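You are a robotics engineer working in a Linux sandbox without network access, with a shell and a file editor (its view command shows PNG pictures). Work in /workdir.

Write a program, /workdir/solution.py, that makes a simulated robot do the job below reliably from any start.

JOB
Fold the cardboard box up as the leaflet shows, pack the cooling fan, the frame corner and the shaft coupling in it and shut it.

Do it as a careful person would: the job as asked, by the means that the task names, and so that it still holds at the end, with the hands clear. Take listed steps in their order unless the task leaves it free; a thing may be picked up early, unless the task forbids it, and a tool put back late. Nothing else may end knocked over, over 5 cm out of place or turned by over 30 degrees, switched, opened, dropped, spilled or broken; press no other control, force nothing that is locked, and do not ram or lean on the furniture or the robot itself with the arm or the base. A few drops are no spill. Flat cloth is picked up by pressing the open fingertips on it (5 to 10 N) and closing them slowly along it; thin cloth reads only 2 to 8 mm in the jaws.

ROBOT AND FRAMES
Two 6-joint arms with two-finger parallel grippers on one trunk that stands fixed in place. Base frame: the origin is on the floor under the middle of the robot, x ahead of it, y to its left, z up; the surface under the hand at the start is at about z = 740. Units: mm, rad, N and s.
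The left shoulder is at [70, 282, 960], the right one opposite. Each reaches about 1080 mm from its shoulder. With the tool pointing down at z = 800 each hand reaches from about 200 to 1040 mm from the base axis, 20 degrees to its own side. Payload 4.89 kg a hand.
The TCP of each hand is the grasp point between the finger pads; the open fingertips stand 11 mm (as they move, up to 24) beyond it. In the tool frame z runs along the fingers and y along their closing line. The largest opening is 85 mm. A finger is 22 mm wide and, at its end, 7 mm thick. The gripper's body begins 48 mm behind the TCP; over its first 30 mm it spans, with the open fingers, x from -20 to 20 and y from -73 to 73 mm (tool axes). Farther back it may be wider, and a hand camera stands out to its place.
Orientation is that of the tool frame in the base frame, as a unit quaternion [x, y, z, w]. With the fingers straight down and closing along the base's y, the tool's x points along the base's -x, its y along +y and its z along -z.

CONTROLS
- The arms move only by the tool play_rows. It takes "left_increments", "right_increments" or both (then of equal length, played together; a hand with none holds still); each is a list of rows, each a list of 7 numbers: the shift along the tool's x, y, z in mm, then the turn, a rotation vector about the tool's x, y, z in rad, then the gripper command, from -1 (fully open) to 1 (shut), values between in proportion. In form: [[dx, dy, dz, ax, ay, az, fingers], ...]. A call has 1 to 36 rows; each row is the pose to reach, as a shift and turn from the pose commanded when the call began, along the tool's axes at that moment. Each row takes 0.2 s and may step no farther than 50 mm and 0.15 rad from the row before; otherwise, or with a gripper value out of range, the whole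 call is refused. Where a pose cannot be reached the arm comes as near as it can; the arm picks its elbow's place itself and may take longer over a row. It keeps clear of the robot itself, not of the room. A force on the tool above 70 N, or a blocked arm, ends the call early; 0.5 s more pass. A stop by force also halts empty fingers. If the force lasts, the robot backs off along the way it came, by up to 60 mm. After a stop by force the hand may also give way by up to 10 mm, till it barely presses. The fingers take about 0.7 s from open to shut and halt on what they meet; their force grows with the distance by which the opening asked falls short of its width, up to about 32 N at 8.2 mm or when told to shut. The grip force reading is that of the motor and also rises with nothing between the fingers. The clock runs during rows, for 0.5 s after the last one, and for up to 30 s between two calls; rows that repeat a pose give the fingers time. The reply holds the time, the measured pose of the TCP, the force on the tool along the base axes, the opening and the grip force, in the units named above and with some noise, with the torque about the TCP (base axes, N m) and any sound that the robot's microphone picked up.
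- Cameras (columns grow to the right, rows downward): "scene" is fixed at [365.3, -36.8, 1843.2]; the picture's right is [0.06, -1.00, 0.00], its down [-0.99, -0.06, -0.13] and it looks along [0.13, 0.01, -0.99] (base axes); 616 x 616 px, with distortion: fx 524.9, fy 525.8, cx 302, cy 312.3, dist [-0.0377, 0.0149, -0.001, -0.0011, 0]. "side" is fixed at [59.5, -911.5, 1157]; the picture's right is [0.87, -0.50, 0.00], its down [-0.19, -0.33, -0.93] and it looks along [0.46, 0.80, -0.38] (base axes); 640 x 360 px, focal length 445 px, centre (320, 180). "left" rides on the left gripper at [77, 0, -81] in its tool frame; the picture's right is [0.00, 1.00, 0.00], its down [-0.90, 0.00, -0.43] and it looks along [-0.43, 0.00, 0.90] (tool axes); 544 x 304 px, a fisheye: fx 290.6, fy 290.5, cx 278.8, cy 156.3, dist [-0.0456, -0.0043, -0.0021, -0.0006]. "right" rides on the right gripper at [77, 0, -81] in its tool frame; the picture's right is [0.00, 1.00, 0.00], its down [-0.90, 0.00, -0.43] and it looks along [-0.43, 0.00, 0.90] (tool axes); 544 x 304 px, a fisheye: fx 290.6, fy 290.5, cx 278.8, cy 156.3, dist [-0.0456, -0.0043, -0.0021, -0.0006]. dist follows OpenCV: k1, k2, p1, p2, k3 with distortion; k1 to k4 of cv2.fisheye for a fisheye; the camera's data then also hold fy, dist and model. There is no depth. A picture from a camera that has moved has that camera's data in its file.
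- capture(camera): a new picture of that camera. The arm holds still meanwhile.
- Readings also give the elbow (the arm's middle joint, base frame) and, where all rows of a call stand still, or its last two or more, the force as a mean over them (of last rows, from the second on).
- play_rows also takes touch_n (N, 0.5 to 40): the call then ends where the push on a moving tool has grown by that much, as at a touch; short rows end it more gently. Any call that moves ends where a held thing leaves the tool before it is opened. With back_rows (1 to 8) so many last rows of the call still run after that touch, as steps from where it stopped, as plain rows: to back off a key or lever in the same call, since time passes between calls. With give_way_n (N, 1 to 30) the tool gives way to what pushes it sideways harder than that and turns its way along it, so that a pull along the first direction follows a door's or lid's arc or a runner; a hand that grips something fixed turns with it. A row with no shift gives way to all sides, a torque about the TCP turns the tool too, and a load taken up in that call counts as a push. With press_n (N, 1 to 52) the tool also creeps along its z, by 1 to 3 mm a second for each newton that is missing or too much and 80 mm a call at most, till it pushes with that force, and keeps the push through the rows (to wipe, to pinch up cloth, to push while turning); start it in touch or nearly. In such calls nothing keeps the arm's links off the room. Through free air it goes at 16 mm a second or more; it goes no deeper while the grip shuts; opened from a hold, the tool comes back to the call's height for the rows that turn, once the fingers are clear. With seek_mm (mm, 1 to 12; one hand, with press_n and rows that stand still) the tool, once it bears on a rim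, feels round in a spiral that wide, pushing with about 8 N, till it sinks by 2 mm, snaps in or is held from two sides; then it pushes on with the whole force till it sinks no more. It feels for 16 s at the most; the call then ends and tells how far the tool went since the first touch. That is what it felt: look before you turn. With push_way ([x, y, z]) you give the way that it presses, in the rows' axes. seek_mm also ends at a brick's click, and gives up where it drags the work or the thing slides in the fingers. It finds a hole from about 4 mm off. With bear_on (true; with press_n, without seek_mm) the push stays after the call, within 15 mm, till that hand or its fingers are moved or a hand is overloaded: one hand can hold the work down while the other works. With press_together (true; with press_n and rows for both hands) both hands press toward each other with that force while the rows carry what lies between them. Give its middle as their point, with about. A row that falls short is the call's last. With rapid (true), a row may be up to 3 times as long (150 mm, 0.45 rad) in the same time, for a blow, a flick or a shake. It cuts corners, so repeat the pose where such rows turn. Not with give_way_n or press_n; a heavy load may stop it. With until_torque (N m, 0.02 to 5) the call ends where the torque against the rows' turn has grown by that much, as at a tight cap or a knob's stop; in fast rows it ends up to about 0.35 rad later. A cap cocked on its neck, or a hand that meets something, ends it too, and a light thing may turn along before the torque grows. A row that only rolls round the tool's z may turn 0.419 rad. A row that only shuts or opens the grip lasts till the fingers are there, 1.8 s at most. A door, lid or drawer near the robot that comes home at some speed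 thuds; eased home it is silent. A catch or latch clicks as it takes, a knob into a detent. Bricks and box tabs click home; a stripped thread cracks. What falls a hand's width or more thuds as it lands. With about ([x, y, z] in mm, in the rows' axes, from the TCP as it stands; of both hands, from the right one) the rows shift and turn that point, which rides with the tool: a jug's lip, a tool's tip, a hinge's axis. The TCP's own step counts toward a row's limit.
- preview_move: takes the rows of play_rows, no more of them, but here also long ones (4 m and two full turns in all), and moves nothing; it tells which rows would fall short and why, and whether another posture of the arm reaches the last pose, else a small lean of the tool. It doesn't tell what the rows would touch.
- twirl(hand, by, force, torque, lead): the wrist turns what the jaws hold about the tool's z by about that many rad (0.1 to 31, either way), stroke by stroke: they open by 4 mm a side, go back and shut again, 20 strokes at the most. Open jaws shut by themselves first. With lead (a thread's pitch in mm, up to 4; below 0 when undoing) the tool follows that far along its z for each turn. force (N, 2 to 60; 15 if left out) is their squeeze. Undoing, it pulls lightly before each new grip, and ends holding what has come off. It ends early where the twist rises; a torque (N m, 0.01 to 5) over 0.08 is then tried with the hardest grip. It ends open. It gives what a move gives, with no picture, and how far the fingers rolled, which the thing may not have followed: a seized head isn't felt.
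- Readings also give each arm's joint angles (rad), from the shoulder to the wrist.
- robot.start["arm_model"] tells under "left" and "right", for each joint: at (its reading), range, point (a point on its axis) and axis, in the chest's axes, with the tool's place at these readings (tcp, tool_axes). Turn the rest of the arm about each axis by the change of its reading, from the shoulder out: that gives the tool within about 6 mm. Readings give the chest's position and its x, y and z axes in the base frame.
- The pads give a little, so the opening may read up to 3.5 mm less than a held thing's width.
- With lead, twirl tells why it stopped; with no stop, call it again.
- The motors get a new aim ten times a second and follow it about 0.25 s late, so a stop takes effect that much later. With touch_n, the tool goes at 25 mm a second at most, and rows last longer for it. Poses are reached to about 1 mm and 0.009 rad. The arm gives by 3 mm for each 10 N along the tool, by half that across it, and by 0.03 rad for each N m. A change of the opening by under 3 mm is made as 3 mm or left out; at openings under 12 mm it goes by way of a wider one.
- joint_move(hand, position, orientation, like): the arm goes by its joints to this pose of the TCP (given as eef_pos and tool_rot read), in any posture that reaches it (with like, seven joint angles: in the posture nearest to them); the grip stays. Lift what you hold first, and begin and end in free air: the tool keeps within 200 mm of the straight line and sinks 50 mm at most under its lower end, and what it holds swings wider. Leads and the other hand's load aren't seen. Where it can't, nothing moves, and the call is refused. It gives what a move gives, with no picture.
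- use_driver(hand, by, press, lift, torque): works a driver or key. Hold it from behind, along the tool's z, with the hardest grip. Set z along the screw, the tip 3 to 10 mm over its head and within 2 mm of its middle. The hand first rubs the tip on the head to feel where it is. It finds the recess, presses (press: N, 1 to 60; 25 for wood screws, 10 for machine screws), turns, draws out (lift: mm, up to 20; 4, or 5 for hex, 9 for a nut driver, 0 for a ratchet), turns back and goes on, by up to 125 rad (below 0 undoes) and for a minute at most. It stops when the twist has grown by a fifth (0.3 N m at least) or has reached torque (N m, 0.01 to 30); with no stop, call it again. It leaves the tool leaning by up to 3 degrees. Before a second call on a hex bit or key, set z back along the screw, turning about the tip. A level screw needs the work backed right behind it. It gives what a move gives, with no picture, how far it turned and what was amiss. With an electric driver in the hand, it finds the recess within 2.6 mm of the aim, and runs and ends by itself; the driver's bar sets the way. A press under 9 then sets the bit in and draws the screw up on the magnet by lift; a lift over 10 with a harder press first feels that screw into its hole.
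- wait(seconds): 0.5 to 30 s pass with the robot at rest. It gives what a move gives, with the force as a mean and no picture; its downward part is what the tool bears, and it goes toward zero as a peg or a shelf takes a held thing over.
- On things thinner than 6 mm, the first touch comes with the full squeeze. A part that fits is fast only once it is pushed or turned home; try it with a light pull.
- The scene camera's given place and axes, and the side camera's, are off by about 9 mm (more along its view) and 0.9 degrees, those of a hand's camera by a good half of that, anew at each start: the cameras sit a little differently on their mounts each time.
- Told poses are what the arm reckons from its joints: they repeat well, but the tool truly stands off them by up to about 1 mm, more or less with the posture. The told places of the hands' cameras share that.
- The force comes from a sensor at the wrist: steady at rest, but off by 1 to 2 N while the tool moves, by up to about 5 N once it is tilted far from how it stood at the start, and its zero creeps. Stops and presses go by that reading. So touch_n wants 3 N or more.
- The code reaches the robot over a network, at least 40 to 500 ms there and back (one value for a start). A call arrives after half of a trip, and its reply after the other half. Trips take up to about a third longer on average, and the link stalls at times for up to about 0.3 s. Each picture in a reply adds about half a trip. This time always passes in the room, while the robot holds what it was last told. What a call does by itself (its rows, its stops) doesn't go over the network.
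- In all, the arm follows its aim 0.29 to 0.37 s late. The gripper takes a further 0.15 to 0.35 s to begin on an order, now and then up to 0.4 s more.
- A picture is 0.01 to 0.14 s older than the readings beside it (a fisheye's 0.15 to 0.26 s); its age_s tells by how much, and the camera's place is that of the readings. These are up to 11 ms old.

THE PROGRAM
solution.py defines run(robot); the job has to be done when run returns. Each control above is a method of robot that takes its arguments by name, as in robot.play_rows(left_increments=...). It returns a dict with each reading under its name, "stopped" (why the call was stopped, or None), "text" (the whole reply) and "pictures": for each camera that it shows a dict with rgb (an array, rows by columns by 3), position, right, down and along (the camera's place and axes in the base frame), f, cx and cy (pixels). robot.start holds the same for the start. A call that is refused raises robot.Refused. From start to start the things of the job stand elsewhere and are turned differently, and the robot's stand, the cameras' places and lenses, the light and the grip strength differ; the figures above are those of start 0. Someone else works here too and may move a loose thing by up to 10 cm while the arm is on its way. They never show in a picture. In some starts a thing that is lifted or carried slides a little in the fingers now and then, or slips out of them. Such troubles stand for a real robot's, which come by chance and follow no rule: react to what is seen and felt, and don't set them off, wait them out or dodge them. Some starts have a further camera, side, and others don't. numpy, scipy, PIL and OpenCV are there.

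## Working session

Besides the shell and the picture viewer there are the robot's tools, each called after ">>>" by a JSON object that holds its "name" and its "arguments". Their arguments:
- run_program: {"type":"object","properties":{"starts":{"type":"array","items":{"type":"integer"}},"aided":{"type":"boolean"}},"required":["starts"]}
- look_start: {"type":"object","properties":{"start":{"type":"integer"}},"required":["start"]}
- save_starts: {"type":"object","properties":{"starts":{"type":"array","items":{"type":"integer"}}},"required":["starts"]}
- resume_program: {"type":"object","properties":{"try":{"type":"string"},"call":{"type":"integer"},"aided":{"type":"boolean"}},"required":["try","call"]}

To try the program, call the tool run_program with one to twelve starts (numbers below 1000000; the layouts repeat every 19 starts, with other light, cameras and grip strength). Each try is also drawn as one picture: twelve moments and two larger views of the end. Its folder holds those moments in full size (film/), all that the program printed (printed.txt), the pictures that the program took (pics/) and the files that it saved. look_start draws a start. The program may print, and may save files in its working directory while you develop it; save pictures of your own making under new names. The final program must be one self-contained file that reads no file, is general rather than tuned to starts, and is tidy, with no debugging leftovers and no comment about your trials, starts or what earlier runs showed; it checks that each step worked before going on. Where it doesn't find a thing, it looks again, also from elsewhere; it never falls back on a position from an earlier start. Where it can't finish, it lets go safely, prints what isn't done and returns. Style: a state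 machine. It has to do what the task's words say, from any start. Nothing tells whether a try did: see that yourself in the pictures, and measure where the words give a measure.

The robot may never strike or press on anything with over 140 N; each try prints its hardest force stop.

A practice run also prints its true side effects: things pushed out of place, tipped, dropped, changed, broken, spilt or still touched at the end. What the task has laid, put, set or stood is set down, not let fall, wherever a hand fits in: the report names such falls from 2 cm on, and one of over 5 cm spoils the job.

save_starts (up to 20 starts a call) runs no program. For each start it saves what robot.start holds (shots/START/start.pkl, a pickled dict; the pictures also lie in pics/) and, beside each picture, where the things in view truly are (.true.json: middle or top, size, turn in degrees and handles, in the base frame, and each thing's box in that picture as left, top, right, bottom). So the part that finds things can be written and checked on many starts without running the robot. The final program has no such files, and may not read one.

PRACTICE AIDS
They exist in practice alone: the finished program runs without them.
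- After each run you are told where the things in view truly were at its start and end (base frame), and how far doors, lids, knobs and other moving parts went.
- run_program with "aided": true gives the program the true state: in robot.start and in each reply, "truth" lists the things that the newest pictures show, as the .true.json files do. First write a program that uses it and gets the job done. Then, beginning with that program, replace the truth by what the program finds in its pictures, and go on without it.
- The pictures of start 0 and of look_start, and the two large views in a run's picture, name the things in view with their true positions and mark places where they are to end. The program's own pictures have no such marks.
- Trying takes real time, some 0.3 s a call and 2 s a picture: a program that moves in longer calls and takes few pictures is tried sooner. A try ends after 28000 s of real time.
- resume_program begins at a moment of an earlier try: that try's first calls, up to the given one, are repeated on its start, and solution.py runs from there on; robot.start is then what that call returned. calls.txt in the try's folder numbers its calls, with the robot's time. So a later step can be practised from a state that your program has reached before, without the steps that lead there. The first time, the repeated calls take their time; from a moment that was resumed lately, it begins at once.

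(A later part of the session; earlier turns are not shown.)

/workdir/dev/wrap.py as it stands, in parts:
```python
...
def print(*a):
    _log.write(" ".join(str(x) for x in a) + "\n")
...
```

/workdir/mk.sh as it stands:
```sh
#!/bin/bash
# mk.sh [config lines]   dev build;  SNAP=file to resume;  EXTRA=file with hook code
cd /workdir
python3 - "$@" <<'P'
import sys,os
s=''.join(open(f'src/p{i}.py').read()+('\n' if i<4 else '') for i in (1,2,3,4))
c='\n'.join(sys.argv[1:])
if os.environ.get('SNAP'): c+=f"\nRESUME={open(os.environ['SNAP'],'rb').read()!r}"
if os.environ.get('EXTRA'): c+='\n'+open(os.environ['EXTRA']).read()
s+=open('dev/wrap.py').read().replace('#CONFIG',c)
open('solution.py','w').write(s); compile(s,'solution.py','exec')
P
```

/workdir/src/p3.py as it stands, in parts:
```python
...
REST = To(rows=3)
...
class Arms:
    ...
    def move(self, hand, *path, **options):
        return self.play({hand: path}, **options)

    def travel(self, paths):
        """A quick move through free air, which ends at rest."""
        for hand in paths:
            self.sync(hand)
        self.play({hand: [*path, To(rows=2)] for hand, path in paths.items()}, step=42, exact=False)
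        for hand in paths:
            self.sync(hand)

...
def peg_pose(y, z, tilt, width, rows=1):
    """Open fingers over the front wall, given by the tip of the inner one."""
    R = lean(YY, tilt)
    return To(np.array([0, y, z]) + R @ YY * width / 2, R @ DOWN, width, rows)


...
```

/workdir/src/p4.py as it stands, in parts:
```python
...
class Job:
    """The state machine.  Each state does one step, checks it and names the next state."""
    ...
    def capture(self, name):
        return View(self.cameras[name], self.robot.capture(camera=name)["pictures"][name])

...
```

```bash
cd /workdir && c() { sed 's/ *#//; s/stopped in row [0-9]* ([a-z]* hand)://; s/[FN]\.[a-z ]*=[0-9]*//g' | tr -s ' ' | cut -c1-140; }; sed -n '6,200p' runs/049_start13/log.txt | grep -v "fit\| 7[678]\.[0-9] " | c | head -42
```

```text
6 289s L [ 0.3 190.4 2.9] F[ 0.1 -0. -0.9] w30 touch 
7 291s L [ -0.3 178.6 2.9] F[-0.7 10.5 -0.9] w32 
8 293s L [ 0.1 156.2 50.3] F[-0.8 7.2 2.1] w32 inner=20 rim=32 
9 294s L [ 0.1 188.7 34.8] F[-0.1 0. -0.9] w30 inner=4 rim=10 
10 297s L [ 0.3 178. 8.2] F[-0.2 0.1 -1.2] w30 
11 303s L [ -0.2 108.3 170.7] F[ 0.2 -0. -0.9] w30 front=45 inner=7 rim=25 
12 306s L [-39.8 120.3 235.1] F[ 0.2 0.1 -1.1] w85 
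== INNER_WALL13 306s pics 2 
15 308s L [ 0.2 178. 130. ] F[-0.4 0. -0.9] w60 
16 315s L [-0.4 66.5 28.2] F[-0.4 -4.6 5.9] w40 front=90 inner=52 rim=98 
17 319s L [-0.1 67.6 24.1] F[-0.5 -1.6 2.9] w40 the held thing left the tool inner=63 
18 321s L [-0.3 69.6 28.1] F[-1.5 -7.4 10. ] w35 the held thing left the tool 
19 323s L [-0.1 74. 25.6] F[ -0.9 -16.1 12.4] w47 the held thing left the tool 
20 324s L [-0.1 81. 24.1] F[ -0.6 -24.4 18.5] w62 
21 327s L [ 0.3 80.1 15.8] F[ -0.5 -19.3 9.4] w71 
24 337s L [ 0.1 74.7 2.9] F[ -0.8 -14.6 3.8] w67 rim=96 
26 343s L [ 0.2 76. 3. ] F[ 0.1 -13.2 5.1] w70 
27 346s L [-0. 83.3 95.7] F[-0.1 -0.1 -1.2] w24 front=51 inner=37 rim=57 
28 348s L [-39.9 120.5 235. ] F[-0.1 -0.1 -1.1] w85 
INNER_WALL: the inner wall has sprung out again
30 352s L [-40. 117.8 285. ] F[-0.2 0.1 -1.3] w85 
31 355s R [ -0.7 -44.4 106.4] F[ 0.4 1. -0.5] w0 
32 358s L [-39.8 119.7 235. ] F[-0.1 -0.2 -0.7] w85 R [ -39.9 -190.1 235.8] F[ 0.6 -0.5 0.1] w85 
== INNER_WALL34 358s pics 5 
36 361s R [ 0.5 -45.5 71.1] F[0. 0.8 0.3] w0 
37 364s R [ -0.1 -44.5 16.1] F[-0.4 1. -0.1] w0 
38 367s R [ -0.4 -44.5 5.5] F[0.5 1.2 1.3] w0 touch 
39 369s R [ -0.1 -44.8 3.8] F[-7.4 5.1 40.6] w0 
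41 371s L [ -0.2 129. 130. ] F[-0. -0.1 -1.7] w70 
42 378s L [-0.6 69.5 25.2] F[ 0.6 -1.1 0.9] w36 front=88 inner=54 rim=90 
46 393s L [ 0.4 87.9 3.4] F[ 4.7 -13.5 -7.8] w27 front=90 inner=110 rim=70 
47 396s L [ 0.1 88.2 3.3] F[ 4.6 -14.1 -4.7] w27 
48 399s L [-1. 90.9 9.8] F[ 2.3 -21.9 -14.1] w28 tilt 1
49 403s L [-0.6 90.6 7. ] F[ -0.8 -13.2 -4.3] w27 
50 406s L [ 0.5 81.7 100.1] F[ 0. 0.1 -1.2] w24 inner=103 rim=76 
51 408s L [-39.2 119.9 235.9] F[ 0. 0.3 -1.4] w85 
53 410s L [-0. 77. 71.7] F[-0.1 0.1 -1. ] w0 
55 416s L [ 0.4 75.6 57.4] F[-5.2 2.6 25.6] w0 inner=90 rim=90 
57 420s L [-39.9 119.2 235.5] F[ 0.3 -0.5 -1.5] w85 
== BACK_WALL58 420s pics 8 
== end58 420s pics 8 {'INNER_WALL0': 1}
```

```bash
cd /workdir && cat > dev/x8.py <<'E'
def _roll(self):
    arms, hand = self.arms, "left"
    over = [peg_pose(150, 140, 20, 60), peg_pose(148, 82, 20, 60, 3), peg_pose(120, 85, 20, 60),
            peg_pose(92, 85, 20, 60), peg_pose(68, 78, 20, 60), REST, peg_pose(58, 72, 20, 60), peg_pose(53, 64, 20, 60)]
    arms.travel({hand: over[:1]})
    arms.move(hand, *over[1:], REST); self.capture("left")
    for to in (peg_pose(51, 56, 14, 36, 4), peg_pose(52, 48, 9, 35, 2), peg_pose(52, 40, 5, 34, 2), peg_pose(52, 32, 2, 35, 2), peg_pose(52, 24, 0, 35, 2)):
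        arms.move(hand, to, REST); self.capture("left"); print(arms.reading["left_grip_force"], arms.reading["left_wrist_torque"])
    raise KeyboardInterrupt
Job.roll_inner_wall = _roll
_run = Job.run
def _r(self):
    try: _run(self)
    except KeyboardInterrupt: pass
Job.run = _r
E
SNAP=runs/049_start13/snap_13_INNER_WALL.b64 EXTRA=dev/x8.py ./mk.sh "VERBOSE=2" "STOP='BACK_WALL'"
```

```text
(no output)
```

>>> {"name": "resume_program", "arguments": {"try": "049_start13", "call": 115, "aided": true}}

```text
start 13: the program ran to its end; ended at 324 s after 14 calls; force stops 0; side effects: spares is still touched; spares inner is still touched; picture: runs/050_start13/film.png
truly, at the start (base frame, mm): cardboard box middle [512.0, -220.0, 741.0], turned -165.0 degrees; cooling fan middle [727.0, 127.0, 758.0], turned -74.0 degrees; cardboard box inside top [512.0, -222.0, 743.0], turned -165.0 degrees; frame corner middle [643.0, 112.0, 762.0], turned -88.0 degrees; shaft coupling middle [559.0, 97.0, 763.0], turned -80.0 degrees; cardboard box back wall middle [541.0, -326.0, 741.0], turned to -0.0 degrees (shut 90.0, open 0.0); cardboard box lid middle [568.0, -426.0, 741.0], turned to 0.0 degrees (shut 90.0, open 0.0); cardboard box left back ear middle [660.0, -291.0, 741.0], turned to 0.0 degrees (shut 90.0, open 0.0); cardboard box left lid wing middle [678.0, -400.0, 741.0], turned to 0.0 degrees (shut 90.0, open 0.0); cardboard box right back ear middle [421.0, -357.0, 741.0], turned to 0.0 degrees (shut 90.0, open 0.0); cardboard box left side middle [632.0, -188.0, 741.0], turned to 0.0 degrees (shut 90.0, open 0.0); cardboard box right lid wing middle [460.0, -459.0, 741.0], turned to 0.0 degrees (shut 90.0, open 0.0); cardboard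 box right side middle [392.0, -253.0, 741.0], turned to 0.0 degrees (shut 90.0, open 0.0); spares board middle [643.0, 112.0, 744.0], turned -80.0 degrees; cardboard box lid flap middle [594.0, -522.0, 741.0], turned to 0.0 degrees (shut 90.0, open 0.0); cardboard box front wall middle [483.0, -115.0, 741.0], turned to -0.0 degrees (shut 90.0, open 0.0)
truly, at the end (base frame, mm): cardboard box middle [532.0, -233.0, 741.0], turned -180.0 degrees; cooling fan middle [727.0, 127.0, 758.0], turned -74.0 degrees; cardboard box inside top [532.0, -235.0, 743.0], turned -180.0 degrees; frame corner middle [643.0, 112.0, 762.0], turned -88.0 degrees; shaft coupling middle [559.0, 97.0, 763.0], turned -80.0 degrees; cardboard box wall top middle [532.0, -155.0, 796.0], turned to 98.5 degrees (shut 90.0, open 0.0); cardboard box inner wall middle [532.0, -171.0, 771.0], turned to 53.7 degrees (shut 90.0, open 0.0); cardboard box front wall middle [532.0, -151.0, 769.0], turned to 90.3 degrees (shut 90.0, open 0.0); cardboard box back wall middle [533.0, -342.0, 741.0], turned to 0.3 degrees (shut 90.0, open 0.0); cardboard box right front ear middle [465.0, -155.0, 769.0], turned to 89.8 degrees (shut 90.0, open 0.0); cardboard box right back ear middle [466.0, -314.0, 769.0], turned to 85.0 degrees (shut 90.0, open 0.0); cardboard box left back ear middle [600.0, -313.0, 769.0], turned to 84.7 degrees (shut 90.0, open 0.0); cardboard box right side middle [436.0, -234.0, 769.0], turned to 90.6 degrees (shut 90.0, open 0.0); cardboard box left side middle [628.0, -232.0, 769.0], turned to 90.6 degrees (shut 90.0, open 0.0); cardboard box lid middle [534.0, -446.0, 742.0], turned to -0.3 degrees (shut 90.0, open 0.0); cardboard box right lid wing middle [421.0, -450.0, 742.0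], turned to 0.1 degrees (shut 90.0, open 0.0)
truly, parts that move: cardboard box back wall turns from 90 (shut) to 0 (open) degrees: -0 at the start, -0 to 0.3 on the way, 0.3 at the end; cardboard box lid turns from 90 (shut) to 0 (open) degrees: 0 at the start, -0.3 to 0 on the way, -0.3 at the end; cardboard box left back ear turns from 90 (shut) to 0 (open) degrees: 0 at the start, 0 to 84.7 on the way, 84.7 at the end; cardboard box left lid wing turns from 90 (shut) to 0 (open) degrees: 0 at the start, 0 to 0 on the way, 0 at the end; cardboard box right back ear turns from 90 (shut) to 0 (open) degrees: 0 at the start, 0 to 85.1 on the way, 85 at the end; cardboard box left side turns from 90 (shut) to 0 (open) degrees: 0 at the start, 0 to 90.6 on the way, 90.6 at the end; cardboard box right lid wing turns from 90 (shut) to 0 (open) degrees: 0 at the start, 0 to 0.1 on the way, 0.1 at the end; cardboard box right side turns from 90 (shut) to 0 (open) degrees: 0 at the start, 0 to 90.6 on the way, 90.6 at the end
```

```bash
cd /workdir; ls runs/050_start13 runs/050_start13/pics; cat runs/050_start13/log.txt | head -80; cat dev/x8.py
```

```text
runs/050_start13:
calls.txt
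film
film.png
log.txt
pics
printed.txt
snap_0_INNER_WALL.b64
solution.py

runs/050_start13/pics:
149_left.json
149_left.png
154_left.json
154_left.png
156_left.json
156_left.png
158_left.json
158_left.png
160_left.json
160_left.png
162_left.json
162_left.png
164_left.json
164_left.png
== INNER_WALL #0 306s pics 0 N.back ear=85 F.back ear=85 N.side=87 F.side=88 N.front ear=85 F.front ear=85 front=45 inner=7 rim=25
    #2 308s L [  0.2 177.4 129.6] F[ 0.   0.1 -1.4] w60    
    #3 312s L [-0.4 81.  56. ] F[-1.1  1.5  3.9] w61  N.front ear=93 F.front ear=93 front=90 inner=16 rim=58  
    #5 314s L [-0.3 68.3 54.2] F[0.  1.2 3.4] w37  N.front ear=95 F.front ear=95 rim=74  
1.0 [-0.14, -0.04, -0.02]
    #7 316s L [-0.3 68.1 48.5] F[-1.1  0.6  5. ] w35  N.side=89 inner=18 rim=88  
0.8 [-0.11, 0.04, -0.03]
    #9 319s L [-0.5 67.9 43. ] F[-2.  -1.4  7.5] w36  F.side=90 N.front ear=93 F.front ear=93 inner=20 rim=98  
1.9 [-0.15, 0.03, -0.05]
    #11 321s L [-0.4 67.2 35.8] F[-0.6 -2.8  6.6] w39  N.front ear=91 F.front ear=91 inner=36  
2.7 [-0.12, -0.06, -0.02]
    #13 323s L [-0.4 67.6 27.9] F[-0.  -4.6  6.5] w40  N.side=91 inner=54  
3.7 [-0.07, -0.03, -0.04]
== end #14 323s pics 6 {}
def _roll(self):
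    arms, hand = self.arms, "left"
    over = [peg_pose(150, 140, 20, 60), peg_pose(148, 82, 20, 60, 3), peg_pose(120, 85, 20, 60),
            peg_pose(92, 85, 20, 60), peg_pose(68, 78, 20, 60), REST, peg_pose(58, 72, 20, 60), peg_pose(53, 64, 20, 60)]
    arms.travel({hand: over[:1]})
    arms.move(hand, *over[1:], REST); self.capture("left")
    for to in (peg_pose(51, 56, 14, 36, 4), peg_pose(52, 48, 9, 35, 2), peg_pose(52, 40, 5, 34, 2), peg_pose(52, 32, 2, 35, 2), peg_pose(52, 24, 0, 35, 2)):
        arms.move(hand, to, REST); self.capture("left"); print(arms.reading["left_grip_force"], arms.reading["left_wrist_torque"])
    raise KeyboardInterrupt
Job.roll_inner_wall = _roll
_run = Job.run
def _r(self):
    try: _run(self)
    except KeyboardInterrupt: pass
Job.run = _r
```

```bash
cd /workdir; wc src/*.py; cat src/p1.py src/p3.py
```

```text
  133   693  4860 src/p1.py
  375  2415 19079 src/p2.py
  365  2284 17621 src/p3.py
  696  3543 34584 src/p4.py
 1569  8935 76144 total
"""Folds a mailer box from its flat blank, packs three parts in it and shuts it.

Box frame: origin on the table under the middle of the box's floor, Y towards the front wall,
X towards the far side wall, z up.  Lengths are in mm, angles in degrees.
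"""
import re
from collections import Counter, namedtuple
from enum import Enum, auto

import cv2
import numpy as np
from scipy.optimize import least_squares
from scipy.spatial.transform import Rotation

TABLE_Z = 740.0
HANDS = ("left", "right")
XX, YY, ZZ = np.eye(3)
SIDE = {"left": 1, "right": -1}
OTHER = {"left": "right", "right": "left"}


class Trouble(Exception):
    """A step did not work as it should."""


# ---------------------------------------------------------------------------------------------
# Geometry

def unit(v):
    return np.asarray(v, float) / np.linalg.norm(v)


def cs(deg):
    return np.cos(np.radians(deg)), np.sin(np.radians(deg))


def turn(axis, deg):
    return Rotation.from_rotvec(unit(axis) * np.radians(deg)).as_matrix()


def wrap(deg, period=360):
    return (deg + period / 2) % period - period / 2


def placed(pose, points):
    """Points of the box frame in the base frame, for a box at pose = (x, y, turn)."""
    c, s = cs(pose[2])
    p = np.asarray(points, float)
    out = p.copy()
    out[..., 0] = pose[0] + c * p[..., 0] - s * p[..., 1]
    out[..., 1] = pose[1] + s * p[..., 0] + c * p[..., 1]
    if p.shape[-1] == 3:
        out[..., 2] += TABLE_Z
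    return out


def rect(x0, x1, y0, y1):
    return np.array([(x0, y0), (x1, y0), (x1, y1), (x0, y1)], float)


def outline_points(polygon, spacing):
    """Evenly spread points on a polygon's edges, and the edges' directions there."""
    points, ways = [], []
    for a, b in zip(polygon, np.roll(polygon, -1, 0)):
        n = max(1, int(round(np.linalg.norm(b - a) / spacing)))
        points += [a + (b - a) * (k + 0.5) / n for k in range(n)]
        ways += [unit(b - a)] * n
    return np.array(points), np.array(ways)


CARD = 3.0
FLOOR_X, FLOOR_Y = 96.5, 81.5
WALL = 55.2
EAR_Y = 78.2
LID_X, LID = 92.0, 153.1
FLAP_Y = FLOOR_Y + WALL + LID


def make_panels():
    """name: (parent, outward way, the crease's distance along it, outline in the flat blank).

    Floor and back wall have the table for a parent: either may rise about the crease between them."""
    panels = {
        "floor": (None, YY, -FLOOR_Y, rect(-FLOOR_X, FLOOR_X, -FLOOR_Y, FLOOR_Y)),
        "front": ("floor", YY, FLOOR_Y, rect(-97.5, 97.5, FLOOR_Y, 136.5)),
        "rim": ("front", YY, 136.5, rect(-93.3, 93.3, 136.5, 143.4)),
        "inner": ("rim", YY, 143.4, [(-93.3, 143.4), (93.3, 143.4), (91, 196.2), (71, 196.2),
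                                     (68, 198.7), (38, 198.7), (35, 196.2), (-35, 196.2),
                                     (-38, 198.7), (-68, 198.7), (-71, 196.2), (-91, 196.2)]),
        "back": (None, -YY, FLOOR_Y, rect(-97, 97, -FLOOR_Y - WALL, -FLOOR_Y)),
        "lid": ("back", -YY, FLOOR_Y + WALL, rect(-LID_X, LID_X, -FLAP_Y, -FLOOR_Y - WALL)),
        "flap": ("lid", -YY, FLAP_Y, [(-87, -FLAP_Y), (87, -FLAP_Y), (75.5, -336), (-75.5, -336)]),
    }
    ear = np.array([(98, EAR_Y), (149.8, EAR_Y), (149.8, 118), (139.5, 138), (98, 138)])
    wing = np.array([(LID_X, -142), (108, -149.4), (121.5, -163.6), (138.8, -193), (138.8, -264.5),
                     (LID_X, -282.5)])
    for name, sx in (("far", 1), ("near", -1)):
        side = name + " side"
        panels[side] = ("floor", sx * XX, FLOOR_X, rect(FLOOR_X, 151.5, -EAR_Y, EAR_Y) * (sx, 1))
        panels[name + " front ear"] = (side, YY, EAR_Y, ear * (sx, 1))
        panels[name + " back ear"] = (side, -YY, EAR_Y, ear * (sx, -1))
        panels[name + " wing"] = ("lid", sx * XX, LID_X, wing * (sx, 1))
    return {k: (*v[:3], np.c_[v[3], np.full(len(v[3]), CARD / 2)]) for k, v in panels.items()}


PANELS = make_panels()
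EDGES = {name: outline_points(panel[3], 7) for name, panel in PANELS.items()}


def panel_frames(shape):
    """Turn and shift of each panel in the box frame; shape gives the creases' angles."""
    frames = {None: (np.eye(3), np.zeros(3))}
    for name, (parent, way, distance, _) in PANELS.items():
        R, t = frames[parent]
        if shape.get(name):
            hinge = way * distance + ZZ * CARD / 2
            fold = turn(np.cross(way, ZZ), shape[name])
            R, t = R @ fold, t + R @ (hinge - fold @ hinge)
        frames[name] = R, t
    return frames


def rocked(shape):
    """The same box rocked about its back crease: from its floor on to its lid, or back."""
    return {{"floor": "back", "back": "floor"}.get(name, name): angle for name, angle in shape.items()}


def panel_outlines(shape):
    """Points round each panel, in the box frame."""
    frames = panel_frames(shape)
    return [EDGES[name][0] @ frames[name][0].T + frames[name][1] for name in PANELS]


# ---------------------------------------------------------------------------------------------
# Moving the arms

# A waypoint in the box frame: the middle between the fingertips, the tool's axes, the opening and
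# the least number of rows to get there.  What is left out stays as it is.
To = namedtuple("To", "tip axes width rows", defaults=(None, None, None, 1))
REST = To(rows=3)
DOWN = np.diag([-1.0, 1.0, -1.0])
CROSS = {"left": turn(ZZ, -90) @ DOWN, "right": turn(ZZ, 90) @ DOWN}


def lean(way, deg):
    """The turn that tilts a tool so that its body moves towards a level way."""
    return turn(np.cross(ZZ, way), deg)


def finger_length(width):
    """How far the fingertips stand beyond the TCP: they swing on links as they close."""
    link, spread = 57.4, 36.8
    return 11 + np.sqrt(link**2 - (spread - (85 - width) / 2) ** 2) - np.sqrt(link**2 - spread**2)


class Arms:
    """Plays fingertip paths that are given in a frame lying on the table."""

    HAND, LINK, OFFSET, STRETCH, ROLL = 262, 100, 134, 815, 173

    def __init__(self, robot):
        self.robot, self.reading = robot, robot.start
        self.frame = np.zeros(3)
        self.clicks = 0
        self.aims = {hand: (*self.measured(hand), float(np.clip(self.width(hand), 0, 85))) for hand in HANDS}
        chest, model = robot.start["chest position"], robot.start["arm_model"]
        self.bases = {hand: np.add(chest, model[hand]["point"][0]) for hand in HANDS}

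    def measured(self, hand):
        return (np.array(self.reading[hand + "_eef_pos"], float),
                Rotation.from_quat(self.reading[hand + "_tool_rot"]).as_matrix())

    def sync(self, hand):
        self.aims[hand] = (*self.measured(hand), self.aims[hand][2])

    def in_frame(self, position, axes, width):
        back = turn(ZZ, -self.frame[2])
        tip = position + axes[:, 2] * finger_length(width) - (*self.frame[:2], TABLE_Z)
        return To(back @ tip, back @ axes, width)

    def now(self, hand):
        return self.in_frame(*self.measured(hand), self.aims[hand][2])

    def width(self, hand):
        return self.reading[hand + "_width"]

    def force(self, hand):
        return turn(ZZ, -self.frame[2]) @ self.reading[hand + "_contact_force"]

    def poses(self, hand, path, step, angle_step=0.13):
        """The TCP's poses in the base frame, row by row."""
        rows = []
        tip, axes, width, _ = self.in_frame(*self.aims[hand])
        for to in path:
            shift = np.zeros(3) if to.tip is None else np.subtract(to.tip, tip)
            swing = np.zeros(3) if to.axes is None else Rotation.from_matrix(axes.T @ to.axes).as_rotvec()
            opening = width if to.width is None else to.width
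            n = int(max(to.rows, np.ceil(np.linalg.norm(shift) / step), np.ceil(np.linalg.norm(swing) / angle_step)))
            for k in np.arange(1, n + 1) / n:
                R = turn(ZZ, self.frame[2]) @ axes @ Rotation.from_rotvec(swing * k).as_matrix()
                reach = finger_length(width + (opening - width) * k)
                rows.append((placed(self.frame, tip + shift * k) - R[:, 2] * reach, R, opening))
            tip, axes, width = tip + shift, axes @ Rotation.from_rotvec(swing).as_matrix(), opening
        return rows

    def padded(self, paths, *steps):
        poses = {hand: self.poses(hand, path, *steps) for hand, path in paths.items()}
        n = max(map(len, poses.values()))
        return {hand: rows + rows[-1:] * (n - len(rows)) for hand, rows in poses.items()}, n

    def increments(self, poses, rows=slice(None)):
        arguments = {}
        for hand in poses:
            start, axes, _ = self.aims[hand]
            arguments[hand + "_increments"] = [
                np.r_[axes.T @ (p - start), Rotation.from_matrix(axes.T @ R).as_rotvec(), 1 - w / 42.5].tolist()
                for p, R, w in poses[hand][rows]]
        return arguments

    def play(self, paths, step=33, exact=True, carrying=False, **options):
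        """Plays {hand: path}.  Tells whether a touch ended it; any other stop is trouble."""
        poses, n = self.padded(paths, step)
        done = 0
        while done < n:
            self.reading = self.robot.play_rows(**self.increments(poses, slice(done, done + 36)), **options)
            text, stopped = self.reading["text"], self.reading["stopped"]
            self.clicks += sum(line.count("click") for line in text.splitlines() if line.startswith("heard"))
            row = re.search(r"stopped in row (\d+)", text)
            played = int(row[1]) if row else min(36, n - done)
            short = max(map(float, re.findall(r"short by ([\d.]+) mm", text)), default=None)
            for hand in poses:
                self.aims[hand] = poses[hand][done + played - 1]
                if stopped or short is not None or "press_n" in options:
                    self.sync(hand)
            if exact and short is not None and short > 3:
                raise Trouble("a pose is out of reach")
            if stopped and "as much as was asked" in text:
                return True
            if stopped and (carrying or "held thing left" not in text):
                raise Trouble(stopped)
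            done += max(played - 1, 1) if stopped else played
            if short is not None and done < n:
                raise Trouble("the way is out of reach")
        return False

    def move(self, hand, *path, **options):
        return self.play({hand: path}, **options)

    def travel(self, paths):
        """A quick move through free air, which ends at rest."""
        for hand in paths:
            self.sync(hand)
        self.play({hand: [*path, To(rows=2)] for hand, path in paths.items()}, step=42, exact=False)
        for hand in paths:
            self.sync(hand)

    def lower(self, hand, *path, **options):
        """A move that has to meet nothing."""
        if self.move(hand, *path, touch_n=5, **options):
            raise Trouble(f"something is in the way of the {hand} hand")

    def feel(self, hand, to, **options):
        """Goes on gently till the hand touches; gives the pose there."""
        if not self.move(hand, to, touch_n=3.5, step=2, **options):
            raise Trouble(f"the {hand} hand felt nothing")
        return self.now(hand)

    def press(self, hand, force, path=(To(rows=6),), way=-ZZ, **options):
        self.sync(hand)
        push_way = (self.now(hand).axes.T @ way).tolist()
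        self.move(hand, *path, press_n=force, push_way=push_way, **options)

    def grip(self, hand, low, high, what):
        self.move(hand, To(width=0), REST, To(rows=2))
        self.check_grip(hand, low, high, what)

    def check_grip(self, hand, low, high, what):
        if not low <= self.width(hand) <= high:
            raise Trouble(f"the {what} is not in the {hand} hand")

    def slack(self, hand, to, frames):
        """For each place of the frame, about how many mm a pose lies within the arm's limits: its
        stretch, the range of its last joint and its distance from both arms' bases."""
        frames = np.asarray(frames, float)
        turns = Rotation.from_euler("z", frames[:, 2:], degrees=True)
        x, z = turns.apply(to.axes[:, 0].copy()), turns.apply(to.axes[:, 2].copy())
        wrist = placed(frames.T, np.tile(to.tip, (len(frames), 1))) - self.HAND * z
        own, other = wrist - self.bases[hand], wrist - self.bases[OTHER[hand]]
        radius = np.hypot(own[:, 0], own[:, 1]).clip(self.OFFSET)
        heading = np.arctan2(own[:, 1], own[:, 0]) + SIDE[hand] * np.arcsin(self.OFFSET / radius)
        across = np.c_[-np.sin(heading), np.cos(heading), 0 * heading]
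        link = np.cross(z, across)
        link /= np.linalg.norm(link, axis=1, keepdims=True).clip(1e-6)
        forearm_end = own + SIDE[hand] * self.OFFSET * across - self.LINK * link
        usual = np.degrees(np.arctan2(-to.axes[1, 0], -to.axes[0, 0]))
        roll = np.degrees(np.arctan2((np.cross(link, x) * z).sum(1), -(link * x).sum(1)))
        return np.min([self.STRETCH - np.linalg.norm(forearm_end, axis=1),
                       3 * (self.ROLL - abs(usual + wrap(roll - usual))),
                       wrist[:, 0] - 170, radius - 270, np.hypot(other[:, 0], other[:, 1]) - 262], 0)

    def can_reach(self, frame, paths):
        """Asks the robot whether it could play these paths on a box lying at another place."""
        here, self.frame = self.frame, np.asarray(frame, float)
        arguments = self.increments(self.padded(paths, np.inf, np.inf)[0])
        self.frame = here
        try:
            return "fall short" not in self.robot.preview_move(**arguments)["text"]
        except self.robot.Refused:
            return False


# ---------------------------------------------------------------------------------------------
# How each crease is worked

class Hold(namedtuple("Hold", "hand y tilt force")):
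    """Shut fingertips pinning the card to the table, leaning away from the other hand."""

    def at(self, height):
        """So high above the spot; a spot on the lid rises in an arc about the back wall's crease."""
        y = self.y
        if y < -FLOOR_Y:
            y = -FLOOR_Y - np.sqrt(max((y + FLOOR_Y) ** 2 - height**2, 0))
        return To(np.array([0, y, height]), lean(YY * SIDE[self.hand], self.tilt) @ DOWN, 0)


class Fold:
    """A flat panel that one finger's pad first lifts by its edge, and then bends past its aim."""

    WIDTH = 30

    def __init__(self, name, hand, axes, offset, lift, radius, bend, dwell, rest, strokes=1):
        _, self.way, self.crease, outline = PANELS[name]
        self.length = (outline @ self.way).max() - self.crease
        self.name, self.hand, self.axes, self.offset = name, hand, axes, offset
        self.lift, self.radius, self.bend, self.dwell, self.rest = lift, radius, bend, dwell, rest
        self.strokes = strokes

    def pad(self, out, up, tilt=0, rows=1):
        """The outer finger's tip so far out from the crease and up from the table."""
        R = lean(self.way, tilt)
        tip = self.way * (self.crease + out) + self.offset + ZZ * up - R @ self.way * self.WIDTH / 2
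        return To(tip, R @ self.axes, self.WIDTH, rows)

    def pad_of(self, pose):
        across = pose.axes[:, 1]
        tip = pose.tip + across * np.sign(across @ self.way) * self.WIDTH / 2
        return tip @ self.way - self.crease, tip[2]

    def pushing(self, angle):
        """The pad behind the panel as that stands at an angle."""
        (c, s), length = cs(angle), self.length
        if angle > 90:
            return self.pad(self.radius * c + 1.5 * s, 1.5 + self.radius * s - 1.5 * c)
        inward = np.interp(angle, [30, 60, 90], [3, 6, 0])
        under = np.interp(angle, [30, 60, 90], [7, 11, length - self.radius])
        return self.pad((length - inward) * c + 1.5 * s, 1.5 + length * s - under,
                        np.interp(angle, [30, 90], [20, 0]))

    def key_poses(self):
        return [self.pad(self.length + 8, 100, 8), self.pad(self.length + 9, 2, 20),
                self.pushing(40), self.pushing(90), self.pushing(self.bend)]

    def probe(self):
        return (self.way * (self.crease + self.length + 10) + self.offset)[:2]


def ear_pose(sx, sy, angle, width=0, height=41):
    """Fingers astride the ear at the corner (sx, sy), as that stands at an angle."""
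    c, s = cs(angle)
    return To((sx * (FLOOR_X - 45 * s), sy * (EAR_Y + 45 * c), height), turn(ZZ, sx * sy * (angle - 90)) @ DOWN, width)


def ear_key_poses(sy):
    return [ear_pose(1, sy, -30, 45), ear_pose(1, sy, 70), ear_pose(1, sy, 158), ear_pose(1, sy, 90),
            ear_pose(-1, sy, 90), ear_pose(-1, sy, -30, 45), ear_pose(-1, sy, 70), ear_pose(-1, sy, 158)]


def peg_pose(y, z, tilt, width, rows=1):
    """Open fingers over the front wall, given by the tip of the inner one."""
    R = lean(YY, tilt)
    return To(np.array([0, y, z]) + R @ YY * width / 2, R @ DOWN, width, rows)


def on_lid(back, lid, along, inward):
    """(Y, z) of a point that is so far along the lid and off its inner face."""
    (cb, sb), (c, s) = cs(back), cs(back + lid)
    return (-FLOOR_Y - WALL * cb - along * c + inward * s, 1.5 + WALL * sb + along * s + inward * c)


def tipped(to, angle):
    """Where a hand that holds a wall goes as the floor is tipped up about its back edge."""
    R, hinge = turn(XX, angle), np.array([0, -FLOOR_Y, CARD / 2])
    return To(hinge + R @ (to.tip - hinge), R @ to.axes)


def push_pose(back, lid, gap=0):
    """Shut fingertips of the right hand behind the lid: near its edge while it lies low, so that
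    the hand's body clears both it and the table."""
    tilt = np.interp(back + lid, [37, 65, 105, 180], [75, 60, 50, 25])
    along = np.interp(back + lid, [30, 50, 70], [122, 105, 60])
    y, z = on_lid(back, lid, along, -1.5 - gap - 7 * abs(cs(tilt + back + lid - 90)[0]))
    return To((0, y, max(z, 47)), lean(-YY, tilt) @ DOWN, 0)


def cup_pose(lid, gap=0, rows=1):
    """The right hand with one fingertip behind the back wall and the other on the lid."""
    upper, lower = np.array(on_lid(90, lid, 55, -1.5 - gap)), np.array([-83.0 - gap, 38])
    dy, dz = upper - lower
    return To((0, *(upper + lower) / 2), lean(-YY, np.degrees(np.arctan2(dz, dy))) @ DOWN, np.hypot(dy, dz), rows)


def front_pose(y, z, rows=1):
    """The left hand's open fingers, side by side, with their inner edges at (Y, z)."""
    c, s = cs(28)
    return To((0, y + 11 * c, z - 11 * s), lean(YY, 28) @ CROSS["left"], 60, rows)


def flap_pose(lid, flap, rows=1):
    """The left hand's fingers behind the lid's flap."""
    c, s = cs(flap)
    return front_pose(*on_lid(90, lid, LID + 20 * c + 1.5 * s, 20 * s - 1.5 * c), rows)


FAR_SIDE = Fold("far side", "right", CROSS["right"], -20 * YY, 32, 44, 174, 6, (75, 110), 2)
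NEAR_SIDE = Fold("near side", "left", CROSS["left"], 20 * YY, 32, 44, 174, 6, (75, 110), 2)
INNER_WALL = Fold("inner", "left", DOWN, 0 * XX, 50, 44, 90, 0, None)
FAR_WING = Fold("far wing", "right", CROSS["right"], -232 * YY, 36, 38, 176, 10, (88, 112))
NEAR_WING = Fold("near wing", "right", CROSS["right"], -232 * YY, 36, 38, 176, 10, (72, 112))
FLAP = Fold("flap", "right", DOWN, 35 * XX, 35, 37, 105, 2, (40, 80))


class State(Enum):
    SURVEY = auto()
    FAR_SIDE = auto()
    NEAR_SIDE = auto()
    BACK_EARS = auto()
    FRONT_EARS = auto()
    FRONT_WALL = auto()
    INNER_WALL = auto()
    BACK_WALL = auto()
    FAR_WING = auto()
    FLAP = auto()
    NEAR_WING = auto()
    STAND = auto()
    PACK = auto()
    SHUT = auto()
    DONE = auto()


# What a step needs of the box's place (bare zones, table under probes, poses within reach), how
# the box is held meanwhile, and the creases' angles after it.
Task = namedtuple("Task", "hold zones probes poses result")


def fold_task(fold, hold, zone, result):
    return Task(hold, [zone], [fold.probe()], {fold.hand: fold.key_poses()}, result)


TABS = 2
SPRUNG = {"front": 50, "rim": 55, "inner": 55}
AJAR = {"back": 49, "lid": 43, "flap": 56}
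HALF_SHUT = {"back": 85, "lid": 78, "flap": 95}
ON_LID = Hold("left", -170, 20, 45)
FRONT_TASK = Task(Hold("right", -45, 35, 40), [rect(-35, 35, 130, 250)], [INNER_WALL.probe()],
                  {"left": [INNER_WALL.pad(64, 2, 20), peg_pose(120, 85, 20, 60), peg_pose(52, 18, 0, 32)]},
                  {"front": 47, "rim": 27, "inner": 6})
FAR_GRIP = To(np.array([98, 0, 37]), CROSS["right"])
FRONT_GRIP = To(np.array([0, EAR_Y, 35]), DOWN)
TIPPING_GRIP = To(np.array([FLOOR_X, 25, 35]), lean(YY, 30) @ CROSS["right"])
TIPPING_POSES = {"left": [To(np.array([30, 370, 235]), DOWN)], "right": [tipped(TIPPING_GRIP, a) for a in (0, 30, 60, 90)]}
LID_ZONES = [rect(-100, 138, -300, -140), rect(-75, 75, -420, -300), rect(-60, 60, 80, 125)]
SHUT_POSES = {"left": [front_pose(83.5, 48)] * 3 + [front_pose(125, 185), flap_pose(44, 55), flap_pose(77, 122)],
              "right": [To((0, -340, 160), lean(-YY, 60) @ DOWN, 0), push_pose(27, 0, 22),
                        push_pose(90, 15), cup_pose(42), cup_pose(58), cup_pose(77)]}
TASKS = {
    State.FAR_SIDE: fold_task(FAR_SIDE, Hold("left", 50, 35, 45), rect(140, 210, -75, 35),
                              {"far side": 88, "far front ear": -38, "far back ear": -38}),
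    State.NEAR_SIDE: fold_task(NEAR_SIDE, Hold("right", -50, 35, 45), rect(-205, -140, -10, 50),
                               {"near side": 88, "near front ear": -38, "near back ear": -38}),
    State.BACK_EARS: Task(Hold("left", 50, 35, 20), [rect(-145, 145, -150, -60)], [],
                          {"right": ear_key_poses(-1)}, {"far back ear": 86, "near back ear": 86}),
    State.FRONT_EARS: Task(Hold("right", -45, 35, 20), [rect(-145, 145, 60, 150)], [],
                           {"left": ear_key_poses(1)}, {"far front ear": 86, "near front ear": 86}),
    State.FRONT_WALL: FRONT_TASK,
    State.INNER_WALL: FRONT_TASK._replace(result={"front": 90, "rim": 90, "inner": 90, "far side": 89, "near side": 89,
                                                  "far front ear": 90, "near front ear": 90}),
    State.BACK_WALL: Task(None, [rect(100, 140, 0, 70)], [], TIPPING_POSES, {"back": 33}),
    State.FAR_WING: fold_task(FAR_WING, ON_LID, rect(130, 198, -285, -180), {"far wing": 97}),
    State.FLAP: fold_task(FLAP, ON_LID, rect(10, 60, -390, -330), {"flap": 55}),
    State.NEAR_WING: fold_task(NEAR_WING, ON_LID, rect(-195, -130, -260, -205), {"near wing": 97}),
    State.SHUT: Task(None, LID_ZONES, [], SHUT_POSES, {"back": 88, "lid": 91, "flap": 89}),
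}


def key_poses(task):
    return {**task.poses, **({task.hold.hand: [task.hold.at(110), task.hold.at(5)]} if task.hold else {})}
```

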